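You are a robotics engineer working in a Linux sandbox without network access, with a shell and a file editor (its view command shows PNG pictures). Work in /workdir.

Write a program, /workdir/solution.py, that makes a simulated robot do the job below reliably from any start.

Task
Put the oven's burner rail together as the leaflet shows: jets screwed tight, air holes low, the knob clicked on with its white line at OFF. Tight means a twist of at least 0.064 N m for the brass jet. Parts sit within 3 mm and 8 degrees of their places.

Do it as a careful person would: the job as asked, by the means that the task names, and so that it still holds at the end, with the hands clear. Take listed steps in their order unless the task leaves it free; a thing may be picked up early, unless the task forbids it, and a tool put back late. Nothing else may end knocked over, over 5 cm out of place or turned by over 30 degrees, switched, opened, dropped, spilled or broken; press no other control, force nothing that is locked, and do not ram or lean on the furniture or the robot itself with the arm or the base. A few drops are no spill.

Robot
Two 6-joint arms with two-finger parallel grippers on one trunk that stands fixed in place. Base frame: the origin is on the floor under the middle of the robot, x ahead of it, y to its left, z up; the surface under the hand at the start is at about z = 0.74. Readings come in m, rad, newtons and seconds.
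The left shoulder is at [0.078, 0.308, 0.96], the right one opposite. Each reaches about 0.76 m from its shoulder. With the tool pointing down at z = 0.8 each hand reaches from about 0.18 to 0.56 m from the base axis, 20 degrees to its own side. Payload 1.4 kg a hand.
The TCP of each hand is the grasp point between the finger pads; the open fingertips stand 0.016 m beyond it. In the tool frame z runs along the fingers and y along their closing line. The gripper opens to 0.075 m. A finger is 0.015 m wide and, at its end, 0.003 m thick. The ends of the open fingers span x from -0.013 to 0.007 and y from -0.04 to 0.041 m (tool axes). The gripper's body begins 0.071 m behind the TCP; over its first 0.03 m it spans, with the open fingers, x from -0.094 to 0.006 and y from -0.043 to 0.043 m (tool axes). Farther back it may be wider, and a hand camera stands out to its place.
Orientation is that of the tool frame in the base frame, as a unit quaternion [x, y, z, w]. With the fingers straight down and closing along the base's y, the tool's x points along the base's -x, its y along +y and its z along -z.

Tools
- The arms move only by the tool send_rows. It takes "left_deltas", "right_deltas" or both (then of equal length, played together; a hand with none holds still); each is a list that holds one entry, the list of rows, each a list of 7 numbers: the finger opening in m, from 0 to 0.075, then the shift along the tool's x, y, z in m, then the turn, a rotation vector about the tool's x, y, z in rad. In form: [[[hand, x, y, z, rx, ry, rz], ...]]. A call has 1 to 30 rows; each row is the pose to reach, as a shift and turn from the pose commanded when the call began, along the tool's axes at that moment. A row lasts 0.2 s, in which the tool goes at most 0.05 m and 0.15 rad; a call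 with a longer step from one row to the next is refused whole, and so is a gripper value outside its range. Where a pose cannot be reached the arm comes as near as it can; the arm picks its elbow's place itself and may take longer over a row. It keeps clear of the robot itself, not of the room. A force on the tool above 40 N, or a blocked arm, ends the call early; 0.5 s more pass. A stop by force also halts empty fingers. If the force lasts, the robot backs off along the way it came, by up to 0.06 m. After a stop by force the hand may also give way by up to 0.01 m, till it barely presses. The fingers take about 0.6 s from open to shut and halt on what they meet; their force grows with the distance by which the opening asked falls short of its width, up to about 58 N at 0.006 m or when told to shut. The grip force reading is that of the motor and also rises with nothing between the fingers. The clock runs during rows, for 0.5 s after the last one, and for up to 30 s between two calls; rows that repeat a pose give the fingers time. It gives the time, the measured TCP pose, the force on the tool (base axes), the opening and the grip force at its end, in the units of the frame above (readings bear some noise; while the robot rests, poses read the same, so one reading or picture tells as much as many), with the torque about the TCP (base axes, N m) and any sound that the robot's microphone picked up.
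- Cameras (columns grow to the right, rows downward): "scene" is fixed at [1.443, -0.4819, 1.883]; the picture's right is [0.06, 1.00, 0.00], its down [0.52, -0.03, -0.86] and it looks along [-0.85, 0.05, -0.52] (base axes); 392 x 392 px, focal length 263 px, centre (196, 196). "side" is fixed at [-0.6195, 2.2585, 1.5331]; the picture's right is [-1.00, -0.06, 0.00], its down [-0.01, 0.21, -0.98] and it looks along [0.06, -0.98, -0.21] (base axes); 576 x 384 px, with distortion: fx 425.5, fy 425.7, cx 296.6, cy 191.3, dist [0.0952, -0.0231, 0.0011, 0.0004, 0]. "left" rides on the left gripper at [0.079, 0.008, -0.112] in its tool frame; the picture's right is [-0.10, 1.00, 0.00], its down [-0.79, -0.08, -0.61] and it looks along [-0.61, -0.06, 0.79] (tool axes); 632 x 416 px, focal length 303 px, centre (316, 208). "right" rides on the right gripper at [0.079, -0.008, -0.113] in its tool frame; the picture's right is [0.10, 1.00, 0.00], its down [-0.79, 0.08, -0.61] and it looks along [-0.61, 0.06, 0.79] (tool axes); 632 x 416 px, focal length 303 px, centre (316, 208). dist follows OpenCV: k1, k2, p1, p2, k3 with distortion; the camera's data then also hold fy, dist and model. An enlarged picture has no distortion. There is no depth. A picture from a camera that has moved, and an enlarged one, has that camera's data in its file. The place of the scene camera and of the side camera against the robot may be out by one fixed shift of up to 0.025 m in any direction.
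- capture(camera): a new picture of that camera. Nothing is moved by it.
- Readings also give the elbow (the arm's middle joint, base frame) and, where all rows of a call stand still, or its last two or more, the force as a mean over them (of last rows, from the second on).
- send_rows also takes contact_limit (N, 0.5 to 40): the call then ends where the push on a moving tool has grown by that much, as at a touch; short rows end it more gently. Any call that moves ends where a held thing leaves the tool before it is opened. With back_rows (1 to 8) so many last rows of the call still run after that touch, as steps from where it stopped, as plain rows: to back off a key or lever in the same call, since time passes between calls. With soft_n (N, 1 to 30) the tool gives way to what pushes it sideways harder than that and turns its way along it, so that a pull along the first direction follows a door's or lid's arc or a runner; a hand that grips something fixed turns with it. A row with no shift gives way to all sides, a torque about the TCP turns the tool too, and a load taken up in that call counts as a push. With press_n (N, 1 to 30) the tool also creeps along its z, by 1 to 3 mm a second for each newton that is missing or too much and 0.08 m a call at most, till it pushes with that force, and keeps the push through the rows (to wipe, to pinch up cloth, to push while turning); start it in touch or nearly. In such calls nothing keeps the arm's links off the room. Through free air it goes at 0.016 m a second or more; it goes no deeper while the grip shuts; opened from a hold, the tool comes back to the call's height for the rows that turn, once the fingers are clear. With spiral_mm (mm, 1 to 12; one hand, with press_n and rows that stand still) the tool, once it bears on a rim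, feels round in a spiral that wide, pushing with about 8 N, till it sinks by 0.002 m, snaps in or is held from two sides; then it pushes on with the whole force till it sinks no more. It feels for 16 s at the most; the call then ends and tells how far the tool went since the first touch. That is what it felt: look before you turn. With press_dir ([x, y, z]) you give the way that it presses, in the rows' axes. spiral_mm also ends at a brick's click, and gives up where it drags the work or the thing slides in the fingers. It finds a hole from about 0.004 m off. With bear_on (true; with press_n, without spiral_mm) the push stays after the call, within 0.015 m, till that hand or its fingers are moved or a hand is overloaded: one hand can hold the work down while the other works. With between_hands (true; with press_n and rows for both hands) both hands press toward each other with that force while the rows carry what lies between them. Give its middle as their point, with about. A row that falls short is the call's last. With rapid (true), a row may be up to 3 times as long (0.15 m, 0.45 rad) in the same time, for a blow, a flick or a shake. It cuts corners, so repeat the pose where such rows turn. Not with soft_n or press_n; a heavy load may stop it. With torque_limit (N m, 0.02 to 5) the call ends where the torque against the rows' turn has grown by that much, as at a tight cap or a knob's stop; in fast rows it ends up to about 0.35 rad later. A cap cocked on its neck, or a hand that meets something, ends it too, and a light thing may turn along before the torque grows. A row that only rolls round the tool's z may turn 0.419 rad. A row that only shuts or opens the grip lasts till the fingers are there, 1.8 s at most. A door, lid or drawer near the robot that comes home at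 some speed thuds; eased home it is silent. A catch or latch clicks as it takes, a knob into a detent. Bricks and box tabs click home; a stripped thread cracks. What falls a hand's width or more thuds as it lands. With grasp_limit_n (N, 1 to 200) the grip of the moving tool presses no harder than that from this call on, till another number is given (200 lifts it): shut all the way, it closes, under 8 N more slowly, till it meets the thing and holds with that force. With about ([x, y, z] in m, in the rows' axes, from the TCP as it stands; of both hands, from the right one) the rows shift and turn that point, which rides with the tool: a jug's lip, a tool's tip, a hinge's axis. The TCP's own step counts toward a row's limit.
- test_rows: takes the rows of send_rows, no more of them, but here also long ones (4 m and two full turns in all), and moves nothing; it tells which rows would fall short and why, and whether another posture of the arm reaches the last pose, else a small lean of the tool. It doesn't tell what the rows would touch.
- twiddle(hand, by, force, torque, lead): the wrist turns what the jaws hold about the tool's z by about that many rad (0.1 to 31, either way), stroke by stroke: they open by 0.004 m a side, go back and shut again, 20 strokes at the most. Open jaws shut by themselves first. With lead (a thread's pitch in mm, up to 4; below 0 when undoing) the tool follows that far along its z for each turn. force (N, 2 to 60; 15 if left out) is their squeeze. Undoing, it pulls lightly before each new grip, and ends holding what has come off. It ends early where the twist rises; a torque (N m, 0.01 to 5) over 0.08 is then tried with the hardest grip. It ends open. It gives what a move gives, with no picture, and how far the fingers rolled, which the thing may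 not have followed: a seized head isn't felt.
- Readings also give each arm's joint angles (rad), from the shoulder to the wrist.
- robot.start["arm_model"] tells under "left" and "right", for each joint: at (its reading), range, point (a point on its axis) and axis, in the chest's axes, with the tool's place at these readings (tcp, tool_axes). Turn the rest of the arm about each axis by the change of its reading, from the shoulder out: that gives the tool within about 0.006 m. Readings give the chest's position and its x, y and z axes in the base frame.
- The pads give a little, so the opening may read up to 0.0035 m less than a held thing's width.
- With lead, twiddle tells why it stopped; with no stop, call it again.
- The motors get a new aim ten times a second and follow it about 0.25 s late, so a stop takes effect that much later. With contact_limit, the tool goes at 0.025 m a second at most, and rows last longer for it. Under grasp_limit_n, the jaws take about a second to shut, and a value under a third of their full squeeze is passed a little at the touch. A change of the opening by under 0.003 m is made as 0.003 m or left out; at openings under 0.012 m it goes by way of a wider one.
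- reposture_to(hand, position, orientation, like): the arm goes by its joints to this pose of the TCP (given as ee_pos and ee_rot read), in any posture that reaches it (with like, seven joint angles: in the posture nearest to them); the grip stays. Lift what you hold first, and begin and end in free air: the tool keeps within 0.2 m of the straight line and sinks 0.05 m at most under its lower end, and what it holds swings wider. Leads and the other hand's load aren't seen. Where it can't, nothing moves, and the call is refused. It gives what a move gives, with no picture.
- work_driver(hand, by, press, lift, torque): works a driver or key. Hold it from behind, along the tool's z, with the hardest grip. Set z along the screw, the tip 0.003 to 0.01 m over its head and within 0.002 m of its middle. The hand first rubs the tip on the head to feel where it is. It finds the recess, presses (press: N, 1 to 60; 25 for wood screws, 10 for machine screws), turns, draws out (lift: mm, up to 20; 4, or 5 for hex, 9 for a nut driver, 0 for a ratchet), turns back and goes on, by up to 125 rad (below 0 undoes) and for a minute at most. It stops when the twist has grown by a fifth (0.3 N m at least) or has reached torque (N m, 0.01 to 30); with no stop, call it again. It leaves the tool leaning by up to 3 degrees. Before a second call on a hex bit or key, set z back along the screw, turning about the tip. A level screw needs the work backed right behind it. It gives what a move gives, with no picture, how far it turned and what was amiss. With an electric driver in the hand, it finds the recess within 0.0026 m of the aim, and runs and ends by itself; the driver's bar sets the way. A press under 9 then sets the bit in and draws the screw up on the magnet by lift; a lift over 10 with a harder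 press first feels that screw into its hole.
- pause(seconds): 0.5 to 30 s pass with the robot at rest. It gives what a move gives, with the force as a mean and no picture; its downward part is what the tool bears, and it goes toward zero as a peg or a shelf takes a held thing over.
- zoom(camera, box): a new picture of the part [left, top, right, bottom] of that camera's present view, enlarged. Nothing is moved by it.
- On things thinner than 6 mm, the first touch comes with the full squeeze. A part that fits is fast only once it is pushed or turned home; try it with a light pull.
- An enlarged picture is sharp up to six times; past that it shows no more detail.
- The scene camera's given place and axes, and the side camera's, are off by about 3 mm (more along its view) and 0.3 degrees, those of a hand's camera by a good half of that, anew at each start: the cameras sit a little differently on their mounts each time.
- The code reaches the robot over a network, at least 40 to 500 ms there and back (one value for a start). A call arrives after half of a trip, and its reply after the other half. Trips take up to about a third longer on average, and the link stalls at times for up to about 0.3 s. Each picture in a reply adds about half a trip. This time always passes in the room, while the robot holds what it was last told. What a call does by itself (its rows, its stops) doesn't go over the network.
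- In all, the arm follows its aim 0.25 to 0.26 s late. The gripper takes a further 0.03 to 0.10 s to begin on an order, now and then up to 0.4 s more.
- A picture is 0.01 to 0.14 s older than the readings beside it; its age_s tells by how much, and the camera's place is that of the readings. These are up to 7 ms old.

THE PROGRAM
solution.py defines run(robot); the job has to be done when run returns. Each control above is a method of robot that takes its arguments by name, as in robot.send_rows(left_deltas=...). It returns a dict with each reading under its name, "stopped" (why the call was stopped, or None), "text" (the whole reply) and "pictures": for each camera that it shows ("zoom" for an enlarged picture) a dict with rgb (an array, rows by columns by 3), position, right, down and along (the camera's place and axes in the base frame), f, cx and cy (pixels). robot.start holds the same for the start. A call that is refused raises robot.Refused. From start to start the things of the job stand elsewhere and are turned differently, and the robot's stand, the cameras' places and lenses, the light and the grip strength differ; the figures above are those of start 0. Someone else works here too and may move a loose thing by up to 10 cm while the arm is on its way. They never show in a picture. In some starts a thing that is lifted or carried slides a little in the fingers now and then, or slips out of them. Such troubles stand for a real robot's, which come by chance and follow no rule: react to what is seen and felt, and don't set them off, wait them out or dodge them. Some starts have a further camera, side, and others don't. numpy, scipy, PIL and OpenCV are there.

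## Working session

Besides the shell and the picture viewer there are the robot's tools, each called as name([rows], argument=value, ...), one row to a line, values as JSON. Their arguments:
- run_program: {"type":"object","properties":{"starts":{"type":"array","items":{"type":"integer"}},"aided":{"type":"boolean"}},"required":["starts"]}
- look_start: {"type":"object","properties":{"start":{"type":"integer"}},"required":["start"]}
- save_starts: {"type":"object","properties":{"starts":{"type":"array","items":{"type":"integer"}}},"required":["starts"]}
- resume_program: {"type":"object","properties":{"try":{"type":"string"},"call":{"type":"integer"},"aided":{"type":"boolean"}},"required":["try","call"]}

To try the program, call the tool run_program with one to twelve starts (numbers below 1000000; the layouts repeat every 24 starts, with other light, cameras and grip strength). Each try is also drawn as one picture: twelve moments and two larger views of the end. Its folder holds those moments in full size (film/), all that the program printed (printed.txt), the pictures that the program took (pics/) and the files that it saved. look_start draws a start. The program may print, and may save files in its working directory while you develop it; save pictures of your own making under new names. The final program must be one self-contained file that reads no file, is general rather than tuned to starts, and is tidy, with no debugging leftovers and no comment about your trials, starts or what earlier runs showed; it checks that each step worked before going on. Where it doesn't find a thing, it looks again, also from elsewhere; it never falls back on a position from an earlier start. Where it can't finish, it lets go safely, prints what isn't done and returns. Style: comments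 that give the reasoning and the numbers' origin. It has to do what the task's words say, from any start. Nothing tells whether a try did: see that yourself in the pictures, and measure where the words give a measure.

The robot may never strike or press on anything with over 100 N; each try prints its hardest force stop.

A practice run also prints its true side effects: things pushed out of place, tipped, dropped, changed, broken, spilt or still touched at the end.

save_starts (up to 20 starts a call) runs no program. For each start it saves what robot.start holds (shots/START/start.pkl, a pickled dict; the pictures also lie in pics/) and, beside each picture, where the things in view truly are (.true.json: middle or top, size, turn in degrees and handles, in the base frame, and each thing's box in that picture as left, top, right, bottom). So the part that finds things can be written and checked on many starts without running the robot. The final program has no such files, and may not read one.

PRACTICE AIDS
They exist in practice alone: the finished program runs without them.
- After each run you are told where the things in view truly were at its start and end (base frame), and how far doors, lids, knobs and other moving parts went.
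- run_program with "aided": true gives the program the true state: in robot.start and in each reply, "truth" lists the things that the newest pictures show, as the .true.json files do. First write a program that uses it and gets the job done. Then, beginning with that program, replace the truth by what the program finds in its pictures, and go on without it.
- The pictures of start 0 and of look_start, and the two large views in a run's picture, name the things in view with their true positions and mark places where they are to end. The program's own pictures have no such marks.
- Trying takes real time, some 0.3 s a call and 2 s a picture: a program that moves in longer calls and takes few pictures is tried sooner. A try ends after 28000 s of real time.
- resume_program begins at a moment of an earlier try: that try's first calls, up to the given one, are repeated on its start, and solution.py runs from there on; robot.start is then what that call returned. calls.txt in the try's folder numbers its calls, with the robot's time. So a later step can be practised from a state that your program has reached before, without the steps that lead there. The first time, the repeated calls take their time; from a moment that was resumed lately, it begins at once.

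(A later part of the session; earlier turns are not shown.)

```bash
cd /workdir; ls; ls dev; wc src/*; cat src/a_geom.py src/b_shapes.py src/c_view.py
```

```text
dev
pics
runs
shots
solution.py
src
start0
a1.py
a2.py
a3.py
a4.py
ba0.py
ba1.py
base.py
c1.py
c2.py
dbg.py
e1.py
e10.py
e11.py
e12.py
e13.py
e14.py
e15.py
e16.py
e2.py
e3.py
e4.py
e5.py
e6.py
e7.py
e8.py
e9.py
ed.py
fitrec.py
fl.py
j1.py
j2.py
j3.py
k1.py
k2.py
k3.py
kin.py
layouts.py
lib.py
mk.sh
mont.py
off.py
own.py
pic.py
rec.py
rep.py
replay.py
s.sh
t1.py
t10.py
t11.py
t12.py
t13.py
t14.py
t15.py
t16.py
t17.py
t18.py
t2.py
t20.py
t21.py
t22.py
t23.py
t24.py
t3.py
t4.py
t5.py
t6.py
t7.py
t8.py
t9.py
v.sh
v1.py
v2.py
v3.py
x_knob.py
  219  1148  8111 src/a_geom.py
   87   831  5019 src/b_shapes.py
  289  2171 15654 src/c_view.py
  306  1993 15820 src/d_arm.py
  107   685  5420 src/e_world.py
  262  1952 14707 src/f_planner.py
  190  1494 11646 src/g_scout.py
  425  2536 22097 src/h_job.py
 1885 12810 98474 total
import collections
import contextlib
import functools
import itertools

import cv2
import numpy as np
from scipy import ndimage
from scipy.spatial import Delaunay
from scipy.spatial.transform import Rotation

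MM = 0.001
DEG = np.pi / 180
EX, EY, UP = np.eye(3)


# ---------------------------------------------------------------------------- geometry

def turn(vector):
    return Rotation.from_rotvec(vector).as_matrix()


def turn_vector(R):
    return Rotation.from_matrix(R).as_rotvec()


def unit(v):
    return v / (np.linalg.norm(v, axis=-1, keepdims=True) + 1e-12)


def wrap(angle):
    return (angle + np.pi) % (2 * np.pi) - np.pi


def heading(v):
    return np.arctan2(v[1], v[0])


def level(angle):
    return np.array([np.cos(angle), np.sin(angle), 0.0])


def elevation(pose):
    """Angle of a thing's z axis above the level: 90 degrees when it stands upright."""
    return np.arcsin(np.clip(pose.R[2, 2], -1, 1))


class Pose:
    """A rigid placement. pose @ pose chains two, pose @ points maps points."""

    def __init__(self, p=(0, 0, 0), R=np.eye(3)):
        self.p, self.R = np.array(p, float), R

    def __matmul__(self, other):
        if isinstance(other, Pose):
            return Pose(self @ other.p, self.R @ other.R)
        return np.asarray(other, float) @ self.R.T + self.p

    def inv(self):
        return Pose(-self.p @ self.R, self.R.T)

    def shifted(self, d):
        return Pose(self.p + d, self.R)

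    def nudged(self, e):
        """Shifted by e[:3] and turned about its own origin by e[3:], in the outer axes."""
        return Pose(self.p + e[:3], turn(e[3:]) @ self.R)

    def swung(self, vector, about):
        Q = turn(vector)
        return Pose(about + Q @ (self.p - about), Q @ self.R)

    def minus(self, other):
        """The nudge that takes other to self."""
        return np.r_[self.p - other.p, turn_vector(self.R @ other.R.T)]


def stations(length, step):
    n = max(2, int(length / step))
    return (np.arange(n)[:, None] + 0.5) / n


def line(a, b, step):
    a, b = np.asarray(a, float), np.asarray(b, float)
    points = a + stations(np.linalg.norm(b - a), step) * (b - a)
    return points, np.broadcast_to(unit(b - a), points.shape)


class Block:
    """A box with rounded edges, sizes in mm."""

    def __init__(self, xs, ys, zs, rounding=0.0, drawn="all"):
        lo, hi = np.array([xs, ys, zs], float).T * MM
        self.mid, self.half, self.r, self.drawn = (lo + hi) / 2, (hi - lo) / 2, rounding * MM, drawn

    def gap(self, X):
        d = np.abs(X - self.mid) - self.half + self.r
        return np.linalg.norm(np.maximum(d, 0), axis=-1) + np.minimum(d.max(-1), 0) - self.r

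    def skin(self):
        return self.mid + self.half * np.array(list(itertools.product((-1, 1), repeat=3)))

    def edges(self, eye, step):
        """Only edges against the background: a rounded crease has no sharp line."""
        core = self.half - self.r
        for a, b, c in {"all": ((0, 1, 2), (1, 0, 2), (2, 0, 1)), "top": ((0, 1, 2), (1, 0, 2)), "none": ()}[self.drawn]:
            for sb, sc in ((1, 1), (-1, 1), (1, -1), (-1, -1))[:4 if self.drawn == "all" else 2]:
                p, run = self.mid.copy(), np.eye(3)[a] * core[a]
                p[[b, c]] += sb * core[b], sc * core[c]
                vb, vc = sb * (eye - p)[b], sc * (eye - p)[c]
                if (vb > 0) != (vc > 0) and core[a] > MM:
                    p[[b, c]] += self.r * unit(np.array([sb * abs(vc), sc * abs(vb)]))
                    yield line(p - run, p + run, step)


class Cone:
    """An upright cylinder or cone from (radius, height) to (radius, height), in mm."""

    def __init__(self, foot, top, at=(0, 0)):
        (self.r0, self.z0), (self.r1, self.z1) = np.array([foot, top], float) * MM
        self.at = np.r_[at, 0] * MM
        self.slope = (self.r1 - self.r0) / (self.z1 - self.z0)

    def gap(self, X):
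        X = X - self.at
        r, z, height = np.hypot(X[..., 0], X[..., 1]) - self.r0, X[..., 2] - self.z0, self.z1 - self.z0
        side = (r - self.slope * np.clip(z, 0, height)) / np.hypot(1, self.slope)
        nearest = np.clip((z + self.slope * r) / (1 + self.slope ** 2), 0, height)   # on the mantle
        return np.where(side > 0, np.hypot(r - self.slope * nearest, z - nearest), np.maximum(side, np.maximum(-z, z - height)))

    def skin(self):
        shares = np.linspace(0, 1, 2 + int((self.z1 - self.z0) / (15 * MM)))
        return np.array([self.at + level(a) * (self.r0 + s * (self.r1 - self.r0)) + UP * (self.z0 + s * (self.z1 - self.z0))
                         for s in shares for a in np.arange(0, 360, 22.5) * DEG])

    def edges(self, eye, step):
        e = eye - self.at
        cos = (self.r0 + self.slope * (e[2] - self.z0)) / (np.hypot(e[0], e[1]) + 1e-9)
        for sign in (1, -1) if abs(cos) < 0.95 else ():
            out = level(heading(e) + sign * np.arccos(cos))
            yield line(self.at + out * self.r0 + UP * self.z0, self.at + out * self.r1 + UP * self.z1, step)


class Ring:
    """A level circle that shows as an edge (radius and height in mm)."""

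    def __init__(self, r, z, at=(0, 0)):
        self.r, self.mid = r * MM, np.r_[at, z] * MM

    def edges(self, eye, step):
        a = 2 * np.pi * stations(2 * np.pi * self.r, min(step, self.r / 2))
        yield self.mid + self.r * (np.cos(a) * EX + np.sin(a) * EY), np.cos(a) * EY - np.sin(a) * EX


class Patch:
    """A printed level rectangle, in mm."""

    def __init__(self, xs, ys, z):
        self.corners = np.array([(xs[i], ys[j], z) for i, j in ((0, 0), (1, 0), (1, 1), (0, 1))]) * MM

    def edges(self, eye, step):
        for k in range(4):
            yield line(self.corners[k - 1], self.corners[k], step)


class Placed:
    """A shape at a pose, as a piece of a larger one. It only hides other edges."""

    def __init__(self, shape, pose):
        self.shape, self.pose = shape, pose

    def gap(self, X):
        return self.shape.gap(self.pose.inv() @ X)

    def skin(self):
        return self.pose @ self.shape.skin

    def edges(self, eye, step):
        return ()


class Shape:
    """A thing as a set of such pieces, within a given radius of its z axis and a height."""

    def __init__(self, name, radius, height, pieces):
        self.name, self.radius, self.height, self.pieces = name, radius * MM, height * MM, pieces
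        self.solids = [piece for piece in pieces if hasattr(piece, "gap")]
        self.skin = np.concatenate([solid.skin() for solid in self.solids])
        self.mid = UP * self.height / 2
        self.size = np.hypot(self.radius, self.height / 2)

    def gap(self, X):
        """Distance of points from the surface, negative inside."""
        return np.min([solid.gap(X) for solid in self.solids], axis=0)

    def edges(self, eye, step):
        found = [edge for piece in self.pieces for edge in piece.edges(eye, step)]
        return tuple(np.concatenate(column) for column in zip(*found))

    def yellow(self, X):
        """Which edge points show as a step in yellowness."""
        return np.zeros(len(X), bool)


class Loose(Shape):
    """A loose part. holds: (height on its axis, width, direction of the closing line or None
    for any), in mm. rests: (elevation of its axis, turn about it) in which it can lie, the usual
    first. lean: how far it may lean when let go and still come to stand. Angles in degrees.
    weight: in N. flip: the half turn that only a mark on the part tells, if there is one."""

    def __init__(self, name, radius, height, pieces, holds, rests, lean, weight, flip=None):
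        super().__init__(name, radius, height, pieces)
        self.rests, self.lean, self.weight, self.flip = np.array(rests) * DEG, lean * DEG, weight, flip
        self.holds = [(z * MM, width * MM, across) for z, width, across in holds]
        self.round = all(across is None for _, _, across in holds)

    def resting(self, spot, R):
        """The pose of this orientation with the middle over a spot and the lowest point on it."""
        return Pose(np.r_[spot[:2] - (R @ self.mid)[:2], spot[2] - (self.skin @ R[2]).min()], R)


# ---------------------------------------------------------------------------- the things
# Sizes were measured in the hand cameras' pictures, weights by how far they make the arm sag.

TABLE = 0.74

# The rail's frame: x along the bar, y from the valve toward the bar (which is OFF), z = 0 on the table.
STUDS = [np.array([x, 30, 38]) * MM for x in (-85, 0, 85)]   # their feet, on the bar
SHAFT = np.array([42.6, -36, 29.5]) * MM                     # its foot, on the valve block


class Rail(Shape):
    BAR = Block((-120.2, 120.2), (12.7, 47.1), (10.3, 38.5), 4.3)

    def __init__(self, mounted=()):
        super().__init__("burner rail", 150, 47, [
            Block((-135, 135), (-65, 65), (0, 9.7), 1.5, "top"),   # base plate
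            self.BAR,
            Block((14, 71), (-64.6, -7.6), (10, 28.9), 0, "none"),   # valve block ...
            Patch((13.7, 71.3), (-64.9, -7.3), 29.2),                # ... and its white top
            Patch((-110, -10), (-53.1, -17.1), 10.4),                # label
            Block((-136, -120), (22, 38), (15, 32), 0, "none"),      # brass inlet
            Block((38, 47), (-8, 13), (15, 26), 0, "none"),          # brass pipe to the valve
            Cone((2.9, 29), (2.9, 40), (42.6, -36)), Ring(1.9, 41.8, (42.6, -36)),
            *(piece for x in (-85, 0, 85) for piece in
              (Cone((3.9, 38), (3.9, 46), (x, 30)), Ring(2.9, 47, (x, 30)), Ring(3.9, 38.3, (x, 30)))),
            *mounted])

    def yellow(self, X):
        """The bar's edges: by brightness, the leaflet's dark foot just behind them would pass for one."""
        return np.abs(self.BAR.gap(X)) < 0.05 * MM


RAIL = Rail()
JET = Loose("brass jet", 9, 22, [
    Cone((8.9, 0), (8.95, 16)), Cone((8.95, 16), (3.9, 22)), Ring(8.9, 0), Ring(8.95, 16), Ring(3.9, 22)],
    [(11, 18, None)], [(0, 0), (90, 0), (-90, 0)], 22, 0.3)
LONG_TUBE, SHORT_TUBE = TUBES = [Loose(name + " mixer tube", 12.4, h, [
    Cone((12.35, 0), (12.35, h)), Ring(12.35, 0), Ring(9.4, 0), Ring(12.35, h), Ring(9.4, h)],
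    [(z, 24.7, None) for z in heights], [(90, 0), (0, 0)], 8, h / 80, Pose(UP * h * MM, turn(EX * np.pi)))
    for name, h, heights in (("long", 75, (55, 38, 20)), ("short", 50, (36, 18)))]
AIR_HOLE = 22 * MM   # above a tube's lower end
LARGE_HEAD, SMALL_HEAD = (Loose(name + " burner head", r, 26, [
    Cone((18, 0), (18, 14)), Cone((r, 14), (r, 23)), Cone((r, 23), (0.6 * r, 26)), Ring(18, 0), Ring(r, 14), Ring(r, 23)],
    [(17, 2 * r, None)], [(90, 0), (-90, 0), (0, 0), (tipped, 0)], 25, weight)
    for name, r, tipped, weight in (("large", 28, 40, 1.5), ("small", 21, 14, 1.0)))
KNOB = Loose("gas knob", 17, 26, [
    Cone((16.9, 0), (16.9, 8)), Ring(16.9, 0), Ring(16.9, 8), Block((-6, 6), (-16, 16), (8, 26), 2, "top"),
    Patch((-1.35, 1.35), (2, 14.8), 26.1)],
    [(18, 12, EX), (18, 32, EY), (8, 34, None)],
    [(90, 0), (-31, 0), (-31, 180), (-3, 90), (-3, -90), (-90, 0)], 25, 0.1, Pose(R=turn(UP * np.pi)))
KIT = {JET: 3, LONG_TUBE: 2, SHORT_TUBE: 1, LARGE_HEAD: 2, SMALL_HEAD: 1, KNOB: 1}

# The hand, in the tool frame.
PAD = np.array([1.2, 0, 11]) * MM                    # where a part's axis should cross the pads
TIPS = np.array([[7, 0, 16], [-4.5, 0, 16]]) * MM    # the corners of the fingers' ends
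CAMERA = np.array([79, 0, -112]) * MM


def finger_gap(X, opening):
    """Distance of points from the fingers and the gripper's body, roughly."""
    x, y, z = X[..., 0], np.abs(X[..., 1]) - opening / 2, X[..., 2]
    back = 16 * MM - z
    finger = np.max([x - 7 * MM, (-x - 4.5 * MM - 0.92 * back) / 1.36, -x - 94 * MM, -y, y - 3 * MM - 0.3 * back, -back], axis=0)
    body = np.max([x - 9 * MM, -x - 94 * MM, np.abs(X[..., 1]) - 60 * MM, z + 58 * MM], axis=0)
    return np.minimum(finger, body)


def behind_hand(X, eye, opening):
    """Which points the hand hides from its own camera."""
    length = np.linalg.norm(X - eye, axis=-1, keepdims=True)
    steps = np.linspace(0.07, 0.16, 31)[:, None, None]
    return (finger_gap(eye + np.minimum(steps, length - MM) * (X - eye) / length, opening) < 0.4 * MM).any(0)


@functools.lru_cache
def hand_skin(opening_mm):
    """Points on the hand, and the room that each needs: the tips are placed by sight, while an
    error of 3 degrees moves a point the more the farther back it is."""
    points = [(x, side * (opening_mm / 2 + y), 16 - back) for back in (0, 5, 12, 20, 30, 40, 52, 64, 76)
              for x in np.linspace(7, -4.5 - 0.92 * back, 2 + back // 12) for y in (0, 3 + 0.28 * back) for side in (1, -1)]
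    points += [(x, y, z) for x in np.linspace(-94, 7, 8) for y in np.linspace(-45, 45, 7) for z in (-66, -85, -105, -130)
               if z == -66 or x in (-94, 7) or abs(y) == 45]
    around = unit(np.array([v for v in itertools.product((-1, 0, 1), repeat=3) if any(v)]))
    points = np.concatenate([np.array(points) * MM, CAMERA + around * (22, 28, 22) * MM, CAMERA - (0.04, 0, 0) + around * 16 * MM])
    return points, 1.5 * MM + 0.05 * np.hypot(points[:, 0], points[:, 2] - 16 * MM)


# ---------------------------------------------------------------------------- seeing

RAY = np.geomspace(0.7, 110, 30)[:, None, None] * MM   # where a line of sight is tested
YELLOW = unit(np.array([1, 1, -2]))                    # in red, green and blue


class View:
    """A picture with the true place of its camera, as well as that is known."""

    def __init__(self, picture, eye, hand, opening):
        self.rgb, self.eye, self.hand, self.opening = picture["rgb"], eye, hand, opening
        self.f, self.centre = picture["f"], np.array([picture["cx"], picture["cy"]]) - 0.5
        self.extent = np.array(self.rgb.shape[1::-1])
        # In logarithms a step of colour is as high in shadow as in light; the 20 grey
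        # levels keep the grain of black areas from counting.
        self.log = np.log(self.rgb.astype(np.float32) + 20)
        self.blurs = {}

    def blurred(self, sigma):
        if sigma not in self.blurs:
            self.blurs[sigma] = cv2.GaussianBlur(self.log, (0, 0), sigma)
        return self.blurs[sigma]

    def pixels(self, X):
        d = self.eye.inv() @ X
        return self.centre + self.f * d[..., :2] / np.maximum(d[..., 2:], MM)

    def pixel_size(self, point):
        return max((point - self.eye.p) @ self.eye.R[:, 2], 0.03) / self.f

    def rays(self, u):
        return np.concatenate([(u - self.centre) / self.f, np.ones(u.shape[:-1] + (1,))], -1) @ self.eye.R.T

    def on_plane(self, u, z):
        rays = self.rays(u)
        return self.eye.p + rays * (z - self.eye.p[2]) / np.minimum(rays[..., 2:], -1e-3)

    def sample(self, image, u):
        u = u.astype(np.float32)
        return cv2.remap(image, u[..., 0], u[..., 1], cv2.INTER_LINEAR, borderMode=cv2.BORDER_REPLICATE)

    def open_to(self, X, others=()):
        """Which points are in the picture and hidden neither by the fingers nor by others."""
        u = self.pixels(X)
        seen = ((u > 4) & (u < self.extent - 5)).all(-1) & ~behind_hand(self.hand.inv() @ X, self.hand.inv() @ self.eye.p, self.opening)
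        sight = X + RAY * unit(self.eye.p - X)
        for shape, pose in others:
            near = np.linalg.norm(sight - pose @ shape.mid, axis=-1) < shape.size
            hidden = np.zeros(near.shape, bool)
            hidden[near] = shape.gap(pose.inv() @ sight[near]) < -0.1 * MM
            seen &= ~hidden.any(0)
        return seen

    def outline(self, shape, pose, others=(), spacing=7):
        """Visible edge points in the shape's frame, their pixels and their normals in the picture."""
        step = spacing * self.pixel_size(pose @ shape.mid)
        points, tangents = shape.edges(pose.inv() @ self.eye.p, step)
        X = pose @ points
        u = self.pixels(X)
        run = self.pixels(pose @ (points + tangents * step / spacing)) - u
        keep = self.open_to(X, [(shape, pose), *others]) & (np.linalg.norm(run, axis=1) > 0.2)
        return points[keep], u[keep], unit(run[keep])[:, ::-1] * (1, -1)

    def find_edges(self, u, normals, reach, yellow):
        """Offset along each normal to the best edge within reach pixels, and that edge's height.
        At the points marked yellow, only the step in yellowness counts as height."""
        s = np.arange(-reach - 2, reach + 2.1, 0.5)
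        image, profile = self.blurred(0.9 if reach < 7 else 1.6), 0
        for aside in (-2, 0, 2):
            at = (u + aside * normals[:, ::-1] * (1, -1))[:, None] + s[:, None] * normals[:, None]
            profile = profile + self.sample(image, at) / 3
        steps, s = profile[:, 4:] - profile[:, :-4], s[2:-2]
        rise = np.linalg.norm(steps, axis=2)
        a, b, c = rise[:, :-2], rise[:, 1:-1], rise[:, 2:]
        height = np.where(yellow[:, None], ndimage.maximum_filter1d(np.abs(steps[:, 1:-1] @ YELLOW), 7), b)
        merit = np.sqrt(height) * ((b >= a) & (b > c)) * np.exp(-0.5 * (s[1:-1] / (0.8 * reach)) ** 2)
        k = np.arange(len(u)), merit.argmax(1)
        offset = s[1:-1][k[1]] + 0.25 * (a - c)[k] / np.minimum((a - 2 * b + c)[k], -1e-9)
        return offset, height[k] * (merit[k] > 0)

    def edge_field(self, scale):
        """Direction of the edges at 1/scale of the size, as a complex number of the doubled
        angle (so that light-dark and dark-light count alike), of length near 1 on a clear edge."""
        small = cv2.resize(self.log, None, fx=1 / scale, fy=1 / scale, interpolation=cv2.INTER_AREA)
        small = cv2.GaussianBlur(small, (0, 0), 0.9)
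        g = (cv2.Sobel(small, -1, 1, 0) + 1j * cv2.Sobel(small, -1, 0, 1)) / 8
        return ((g * g).sum(2) / ((np.abs(g) ** 2).sum(2) + 0.05 ** 2)).astype(np.complex64)


def grain(shape):
    """The step (m) in which a shape is sought."""
    return max(0.5 * MM, shape.size / 70)


def search(view, shape, guesses, spread, radius, others):
    """Slide the outline of each guess over the picture, up to radius (m) from where it is
    expected. Gives the guesses moved to their best match, best first."""
    mid = guesses[0] @ shape.mid
    scale = max(1.0, grain(shape) / view.pixel_size(mid))
    n = int(radius / view.pixel_size(mid) / scale) + 1
    field = np.pad(view.edge_field(scale), n + 2)
    ranked, prior = [], np.linalg.inv(spread[:3, :3])
    for guess in guesses:
        _, u, normals = view.outline(shape, guess, others, spacing=2.5 * scale)
        total = np.zeros((2 * n + 1, 2 * n + 1), np.complex64)
        for (col, row), normal in zip(np.round((u + 0.5) / scale - 0.5).astype(int) + 2, normals):
            total += field[row:row + 2 * n + 1, col:col + 2 * n + 1] * np.complex64(complex(*normal) ** -2)
        row, col = np.unravel_index(total.real.argmax(), total.shape)
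        mid = guess @ shape.mid
        ray = view.rays(view.pixels(mid) + scale * np.array([col - n, row - n]))
        there = view.eye.p + ray * (ray @ prior @ (mid - view.eye.p)) / (ray @ prior @ ray)   # the likeliest point on it
        ranked.append((total.real.max() / (len(u) + 8), guess.shifted(there - mid)))
    return [pose for _, pose in sorted(ranked, key=lambda entry: -entry[0])]


class Fit:
    """A measured pose, its covariance, and the share of the outline that lies on edges."""

    def __init__(self, pose, cov=None, match=0.0, count=0):
        self.pose, self.cov, self.match, self.count = pose, cov, match, count


def fit(views, shape, guess, spread, reach, others=(), start=None):
    """Draw the outline of a shape onto the edges in the views, from the guess or another start within
    reach (m) of them. spread is the covariance of the guess; it holds what the pictures can't tell."""
    pose, prior = start or guess, np.linalg.inv(spread)
    for shrink in (1, 0.7, 0.5, 0.35, 0.2, 0.1, 0.1):
        rows = []
        for view in views:
            points, u, normals = view.outline(shape, pose, others)
            if len(points):
                size = view.pixel_size(pose @ shape.mid)
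                within = int(np.clip(reach * shrink / size, 3, 40))
                offset, height = view.find_edges(u, normals, within, shape.yellow(points))
                slopes = [((view.pixels(pose.nudged(e) @ points) - u) * normals).sum(1) / 1e-5 for e in 1e-5 * np.eye(6)]
                # Neighbouring points share their errors (0.4 px of grain, 0.12 mm of shape),
                # so each is given three times that.
                error = np.full(len(u), np.hypot(0.4, 0.12 * MM / size))
                rows.append(np.column_stack([*slopes, offset, height, error, np.maximum(within / 4, error)]))
        if sum(map(len, rows)) < 12:
            return Fit(guess)
        rows = np.concatenate(rows)
        A, (offset, height, error, slack) = rows[:, :6], rows[:, 6:].T
        clear = height ** 2 / (height ** 2 + 0.06 ** 2)
        step = np.zeros(6)
        for _ in range(5):
            weight = clear / (1 + ((offset - A @ step) / (1.5 * slack)) ** 2) ** 2 / (3 * error) ** 2
            cov = np.linalg.inv(A.T * weight @ A + prior)
            step = cov @ (A.T * weight @ offset - prior @ pose.minus(guess))
        pose = pose.nudged(step)
    match = np.mean(clear * np.exp(-0.5 * ((offset - A @ step) / (1.5 * error)) ** 2))
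    # A thing of another size fits too, at another distance; so a long way from the guess counts against it.
    way = pose.minus(guess)
    return Fit(pose, cov, match - 0.01 * max(way @ prior @ way - 6, 0), len(rows))


def best_of(fits):
    return max(fits, key=lambda found: found.match)


def locate(view, shape, guesses, spread, radius, others=()):
    """The best Fit of a shape within radius (m) of some guesses."""
    return best_of(fit([view], shape, pose, spread, 3.5 * grain(shape), others)
                   for pose in search(view, shape, guesses, spread, radius, others)[:3])


def spread_of(shift_mm, turn_deg, axes=np.eye(3)):
    """A covariance from standard deviations along and about some axes."""
    Q = np.kron(np.eye(2), axes)
    return Q @ np.diag(np.r_[np.ones(3) * shift_mm * MM, np.ones(3) * turn_deg * DEG] ** 2) @ Q.T


def air_hole(view, shape, pose):
    """How dark a spot a tube shows where its air holes should be. Steel looks the same all along
    its length, so a hole is what differs from 7.5 mm up and down."""
    eye = pose.inv() @ view.eye.p
    rim = np.array([level(heading(eye) + a) for a in np.arange(-66, 67, 3) * DEG]) * shape.radius
    X = pose @ (rim + UP * (AIR_HOLE + np.array([-7.5, 7.5, -1.5, 0, 1.5])[:, None, None] * MM))
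    below, above, *hole = view.sample(view.blurred(0.9), view.pixels(X)).mean(-1)
    dark = np.minimum(below, above) - np.mean(hole, axis=0) - np.abs(below - above)
    seen = view.open_to(X.reshape(-1, 3)).reshape(5, -1).all(0)
    return ndimage.uniform_filter1d(np.maximum(dark, 0) * seen, 5, mode="constant").max()


def white_line(view, shape, pose):
    """How much more green than 3 mm to either side the red knob shows where its white line should be."""
    X = pose @ (np.array([[(x, y, 26.2) for y in range(5, 13)] for x in np.arange(-4.5, 4.6, 0.5)]) * MM)
    green = view.sample(view.blurred(0.9), view.pixels(X))[..., 1]
    seen = view.open_to(X.reshape(-1, 3), [(shape, pose)]).reshape(green.shape).all(0)
    # Doubled, since the line is often in the hand's shadow.
    return 2 * max(((green[6:-6] - np.maximum(green[:-12], green[12:])) * seen).mean(1).max(), 0)


def mark_vote(view, shape, pose):
    """1 if a part's mark clearly shows where this pose has it, -1 if at the other end, else 0."""
    if shape.flip is None:
        return 0
    here, there = ((white_line if shape is KNOB else air_hole)(view, shape, p) for p in (pose, pose @ shape.flip))
    return int(np.sign(here - there)) * (max(here, there) > 0.2 + 2 * min(here, there))


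@functools.lru_cache(8)
def colours(view):
    """Masks of a whole picture. Yellowness (log green - log blue) is the same all over the wood,
    in light and shade: 0.25 above that of the grey gripper. Brass lies 0.4 higher still."""
    log = cv2.GaussianBlur(np.log(view.rgb.astype(np.float32) + 8), (0, 0), 1.0)
    red, yellow, light = log[..., 0] - log[..., 1], log[..., 1] - log[..., 2], log[..., 1]
    u = np.mgrid[2:view.extent[0]:4, 2:view.extent[1]:4].T
    far = view.eye.p + 0.3 * unit(view.rays(u)).reshape(-1, 3)
    hand = behind_hand(view.hand.inv() @ far, view.hand.inv() @ view.eye.p, view.opening).reshape(u.shape[:2])
    hand = cv2.resize(hand.astype(np.uint8), tuple(view.extent)) > 0
    above_grey = yellow - np.median(yellow[hand])
    wood = (above_grey > 0.1) & (above_grey < 0.5) & ~hand
    wood |= not wood.any()
    red, yellow, light = (x - np.median(x[wood]) for x in (red, yellow, light))
    clear = ~ndimage.binary_dilation(hand, iterations=6)
    glare = (view.rgb[..., 0] > 240) & (above_grey > 0.03) & (yellow < 0)   # overexposed wood loses its colour
    return {"wood": ((np.abs(yellow) < 0.11) & (np.abs(red) < 0.15) | glare) & ~hand, "clear": clear,
            "brass": (yellow > 0.22) & (red < 0.45), "red": (red > 0.4) & (yellow < 0.15),
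            "grey": (yellow < -0.11) & (red < 0.1) & (light < -0.25)}


def silhouette(view, solids, pose, rim):
    """Mask of a thing in a picture, widened by rim (m)."""
    mask = np.zeros(view.rgb.shape[:2], np.uint8)
    for solid in solids:
        X = pose @ solid.skin()
        if ((view.eye.inv() @ X)[:, 2] > 0.02).all():
            hull = cv2.convexHull(view.pixels(X).astype(np.int32))
            cv2.fillConvexPoly(mask, hull, 1)
            cv2.polylines(mask, [hull], True, 1, 1 + int(2 * rim / view.pixel_size(X.mean(0))))
    return mask > 0


def blobs(view, colour, things, sizes):
    """The pixels of each patch of a colour that no known thing explains, that lies among wood
    or known things, and that is from sizes[0] to sizes[1] (m) long."""
    masks = colours(view)
    known = erased = np.zeros(view.rgb.shape[:2], bool)
    for shape, pose in things:
        known = known | silhouette(view, shape.solids, pose, 5 * MM)
        # On the rail's dark plate, brass and red still stand out.
        erased = erased | silhouette(view, shape.solids[shape is RAIL and colour != "grey":], pose, 5 * MM)
    mask = ndimage.binary_closing(masks[colour] & masks["clear"] & ~erased, iterations=2)
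    labels, count = ndimage.label(ndimage.binary_opening(ndimage.binary_fill_holes(mask)))
    for label in range(1, count + 1):
        blob = labels == label
        u = np.argwhere(blob)[:, ::-1].astype(float)
        point = view.on_plane(u.mean(0), TABLE + 0.02)
        length = np.ptp(u, axis=0).max() * view.pixel_size(point)
        if sizes[0] < length < sizes[1] and 0.1 < point[0] < 0.85 and -0.55 < point[1] < 0.75:
            around = ndimage.binary_dilation(blob, iterations=8) & ~ndimage.binary_dilation(blob, iterations=3) & masks["clear"]
            if not things or (masks["wood"] | known)[around].mean() > 0.5:
                yield u


def mouths(view, things, least):
    """Pixels at which the dark bore of an upright tube may show. Steel mirrors the wood, so colour
    doesn't find it; but redrawn as seen from above, the bore is a dark circle of known size. least: the
    share of that circle that must be an edge from dark to light."""
    cell, bore = 1.5 * MM, 9.4 * MM
    X = np.array([0.12, -0.5, TABLE + 0.06]) + cell * np.moveaxis(np.mgrid[:450, :800, :1][..., 0], 0, -1)
    u = view.pixels(X)
    clear = colours(view)["clear"].copy()
    for shape, pose in things:
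        if shape is not RAIL:
            clear &= ~silhouette(view, shape.solids, pose, 3 * MM)
    flat = view.sample(view.blurred(0.9), u).mean(-1)
    slope = np.array(np.gradient(flat))
    slope /= np.hypot(np.hypot(*slope), 0.04)
    offsets = np.mgrid[-9:10, -9:10] * cell
    ring = np.exp(-0.5 * ((np.hypot(*offsets) - bore) / (0.6 * cell)) ** 2)
    score = sum(cv2.filter2D(g, -1, ring * d / bore / ring.sum()) for g, d in zip(slope, offsets))
    score *= view.sample(clear.astype(np.float32), u) * ((u > 0) & (u < view.extent)).all(-1)
    peaks = (score > least) & (score == ndimage.maximum_filter(score, 15))
    return u[peaks]


def spun(shape, pose):
    """A pose and, where that shows, the same turned about its axis by up to 40 degrees."""
    return [pose] if shape.round else [pose @ Pose(R=turn(UP * a * DEG)) for a in range(-40, 41, 8)]


def lying_at(shape, rests, spot):
    """The poses in which a part may rest at a spot: every 10 degrees of heading, where that shows."""
    return [shape.resting(spot, turn(UP * a) @ turn(EY * (np.pi / 2 - rise)) @ turn(UP * spin)) for rise, spin in rests
            for a in ([0] if shape.round and abs(rise) > 1.5 else np.arange(0, 180 if shape in TUBES else 360, 10) * DEG)]
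```

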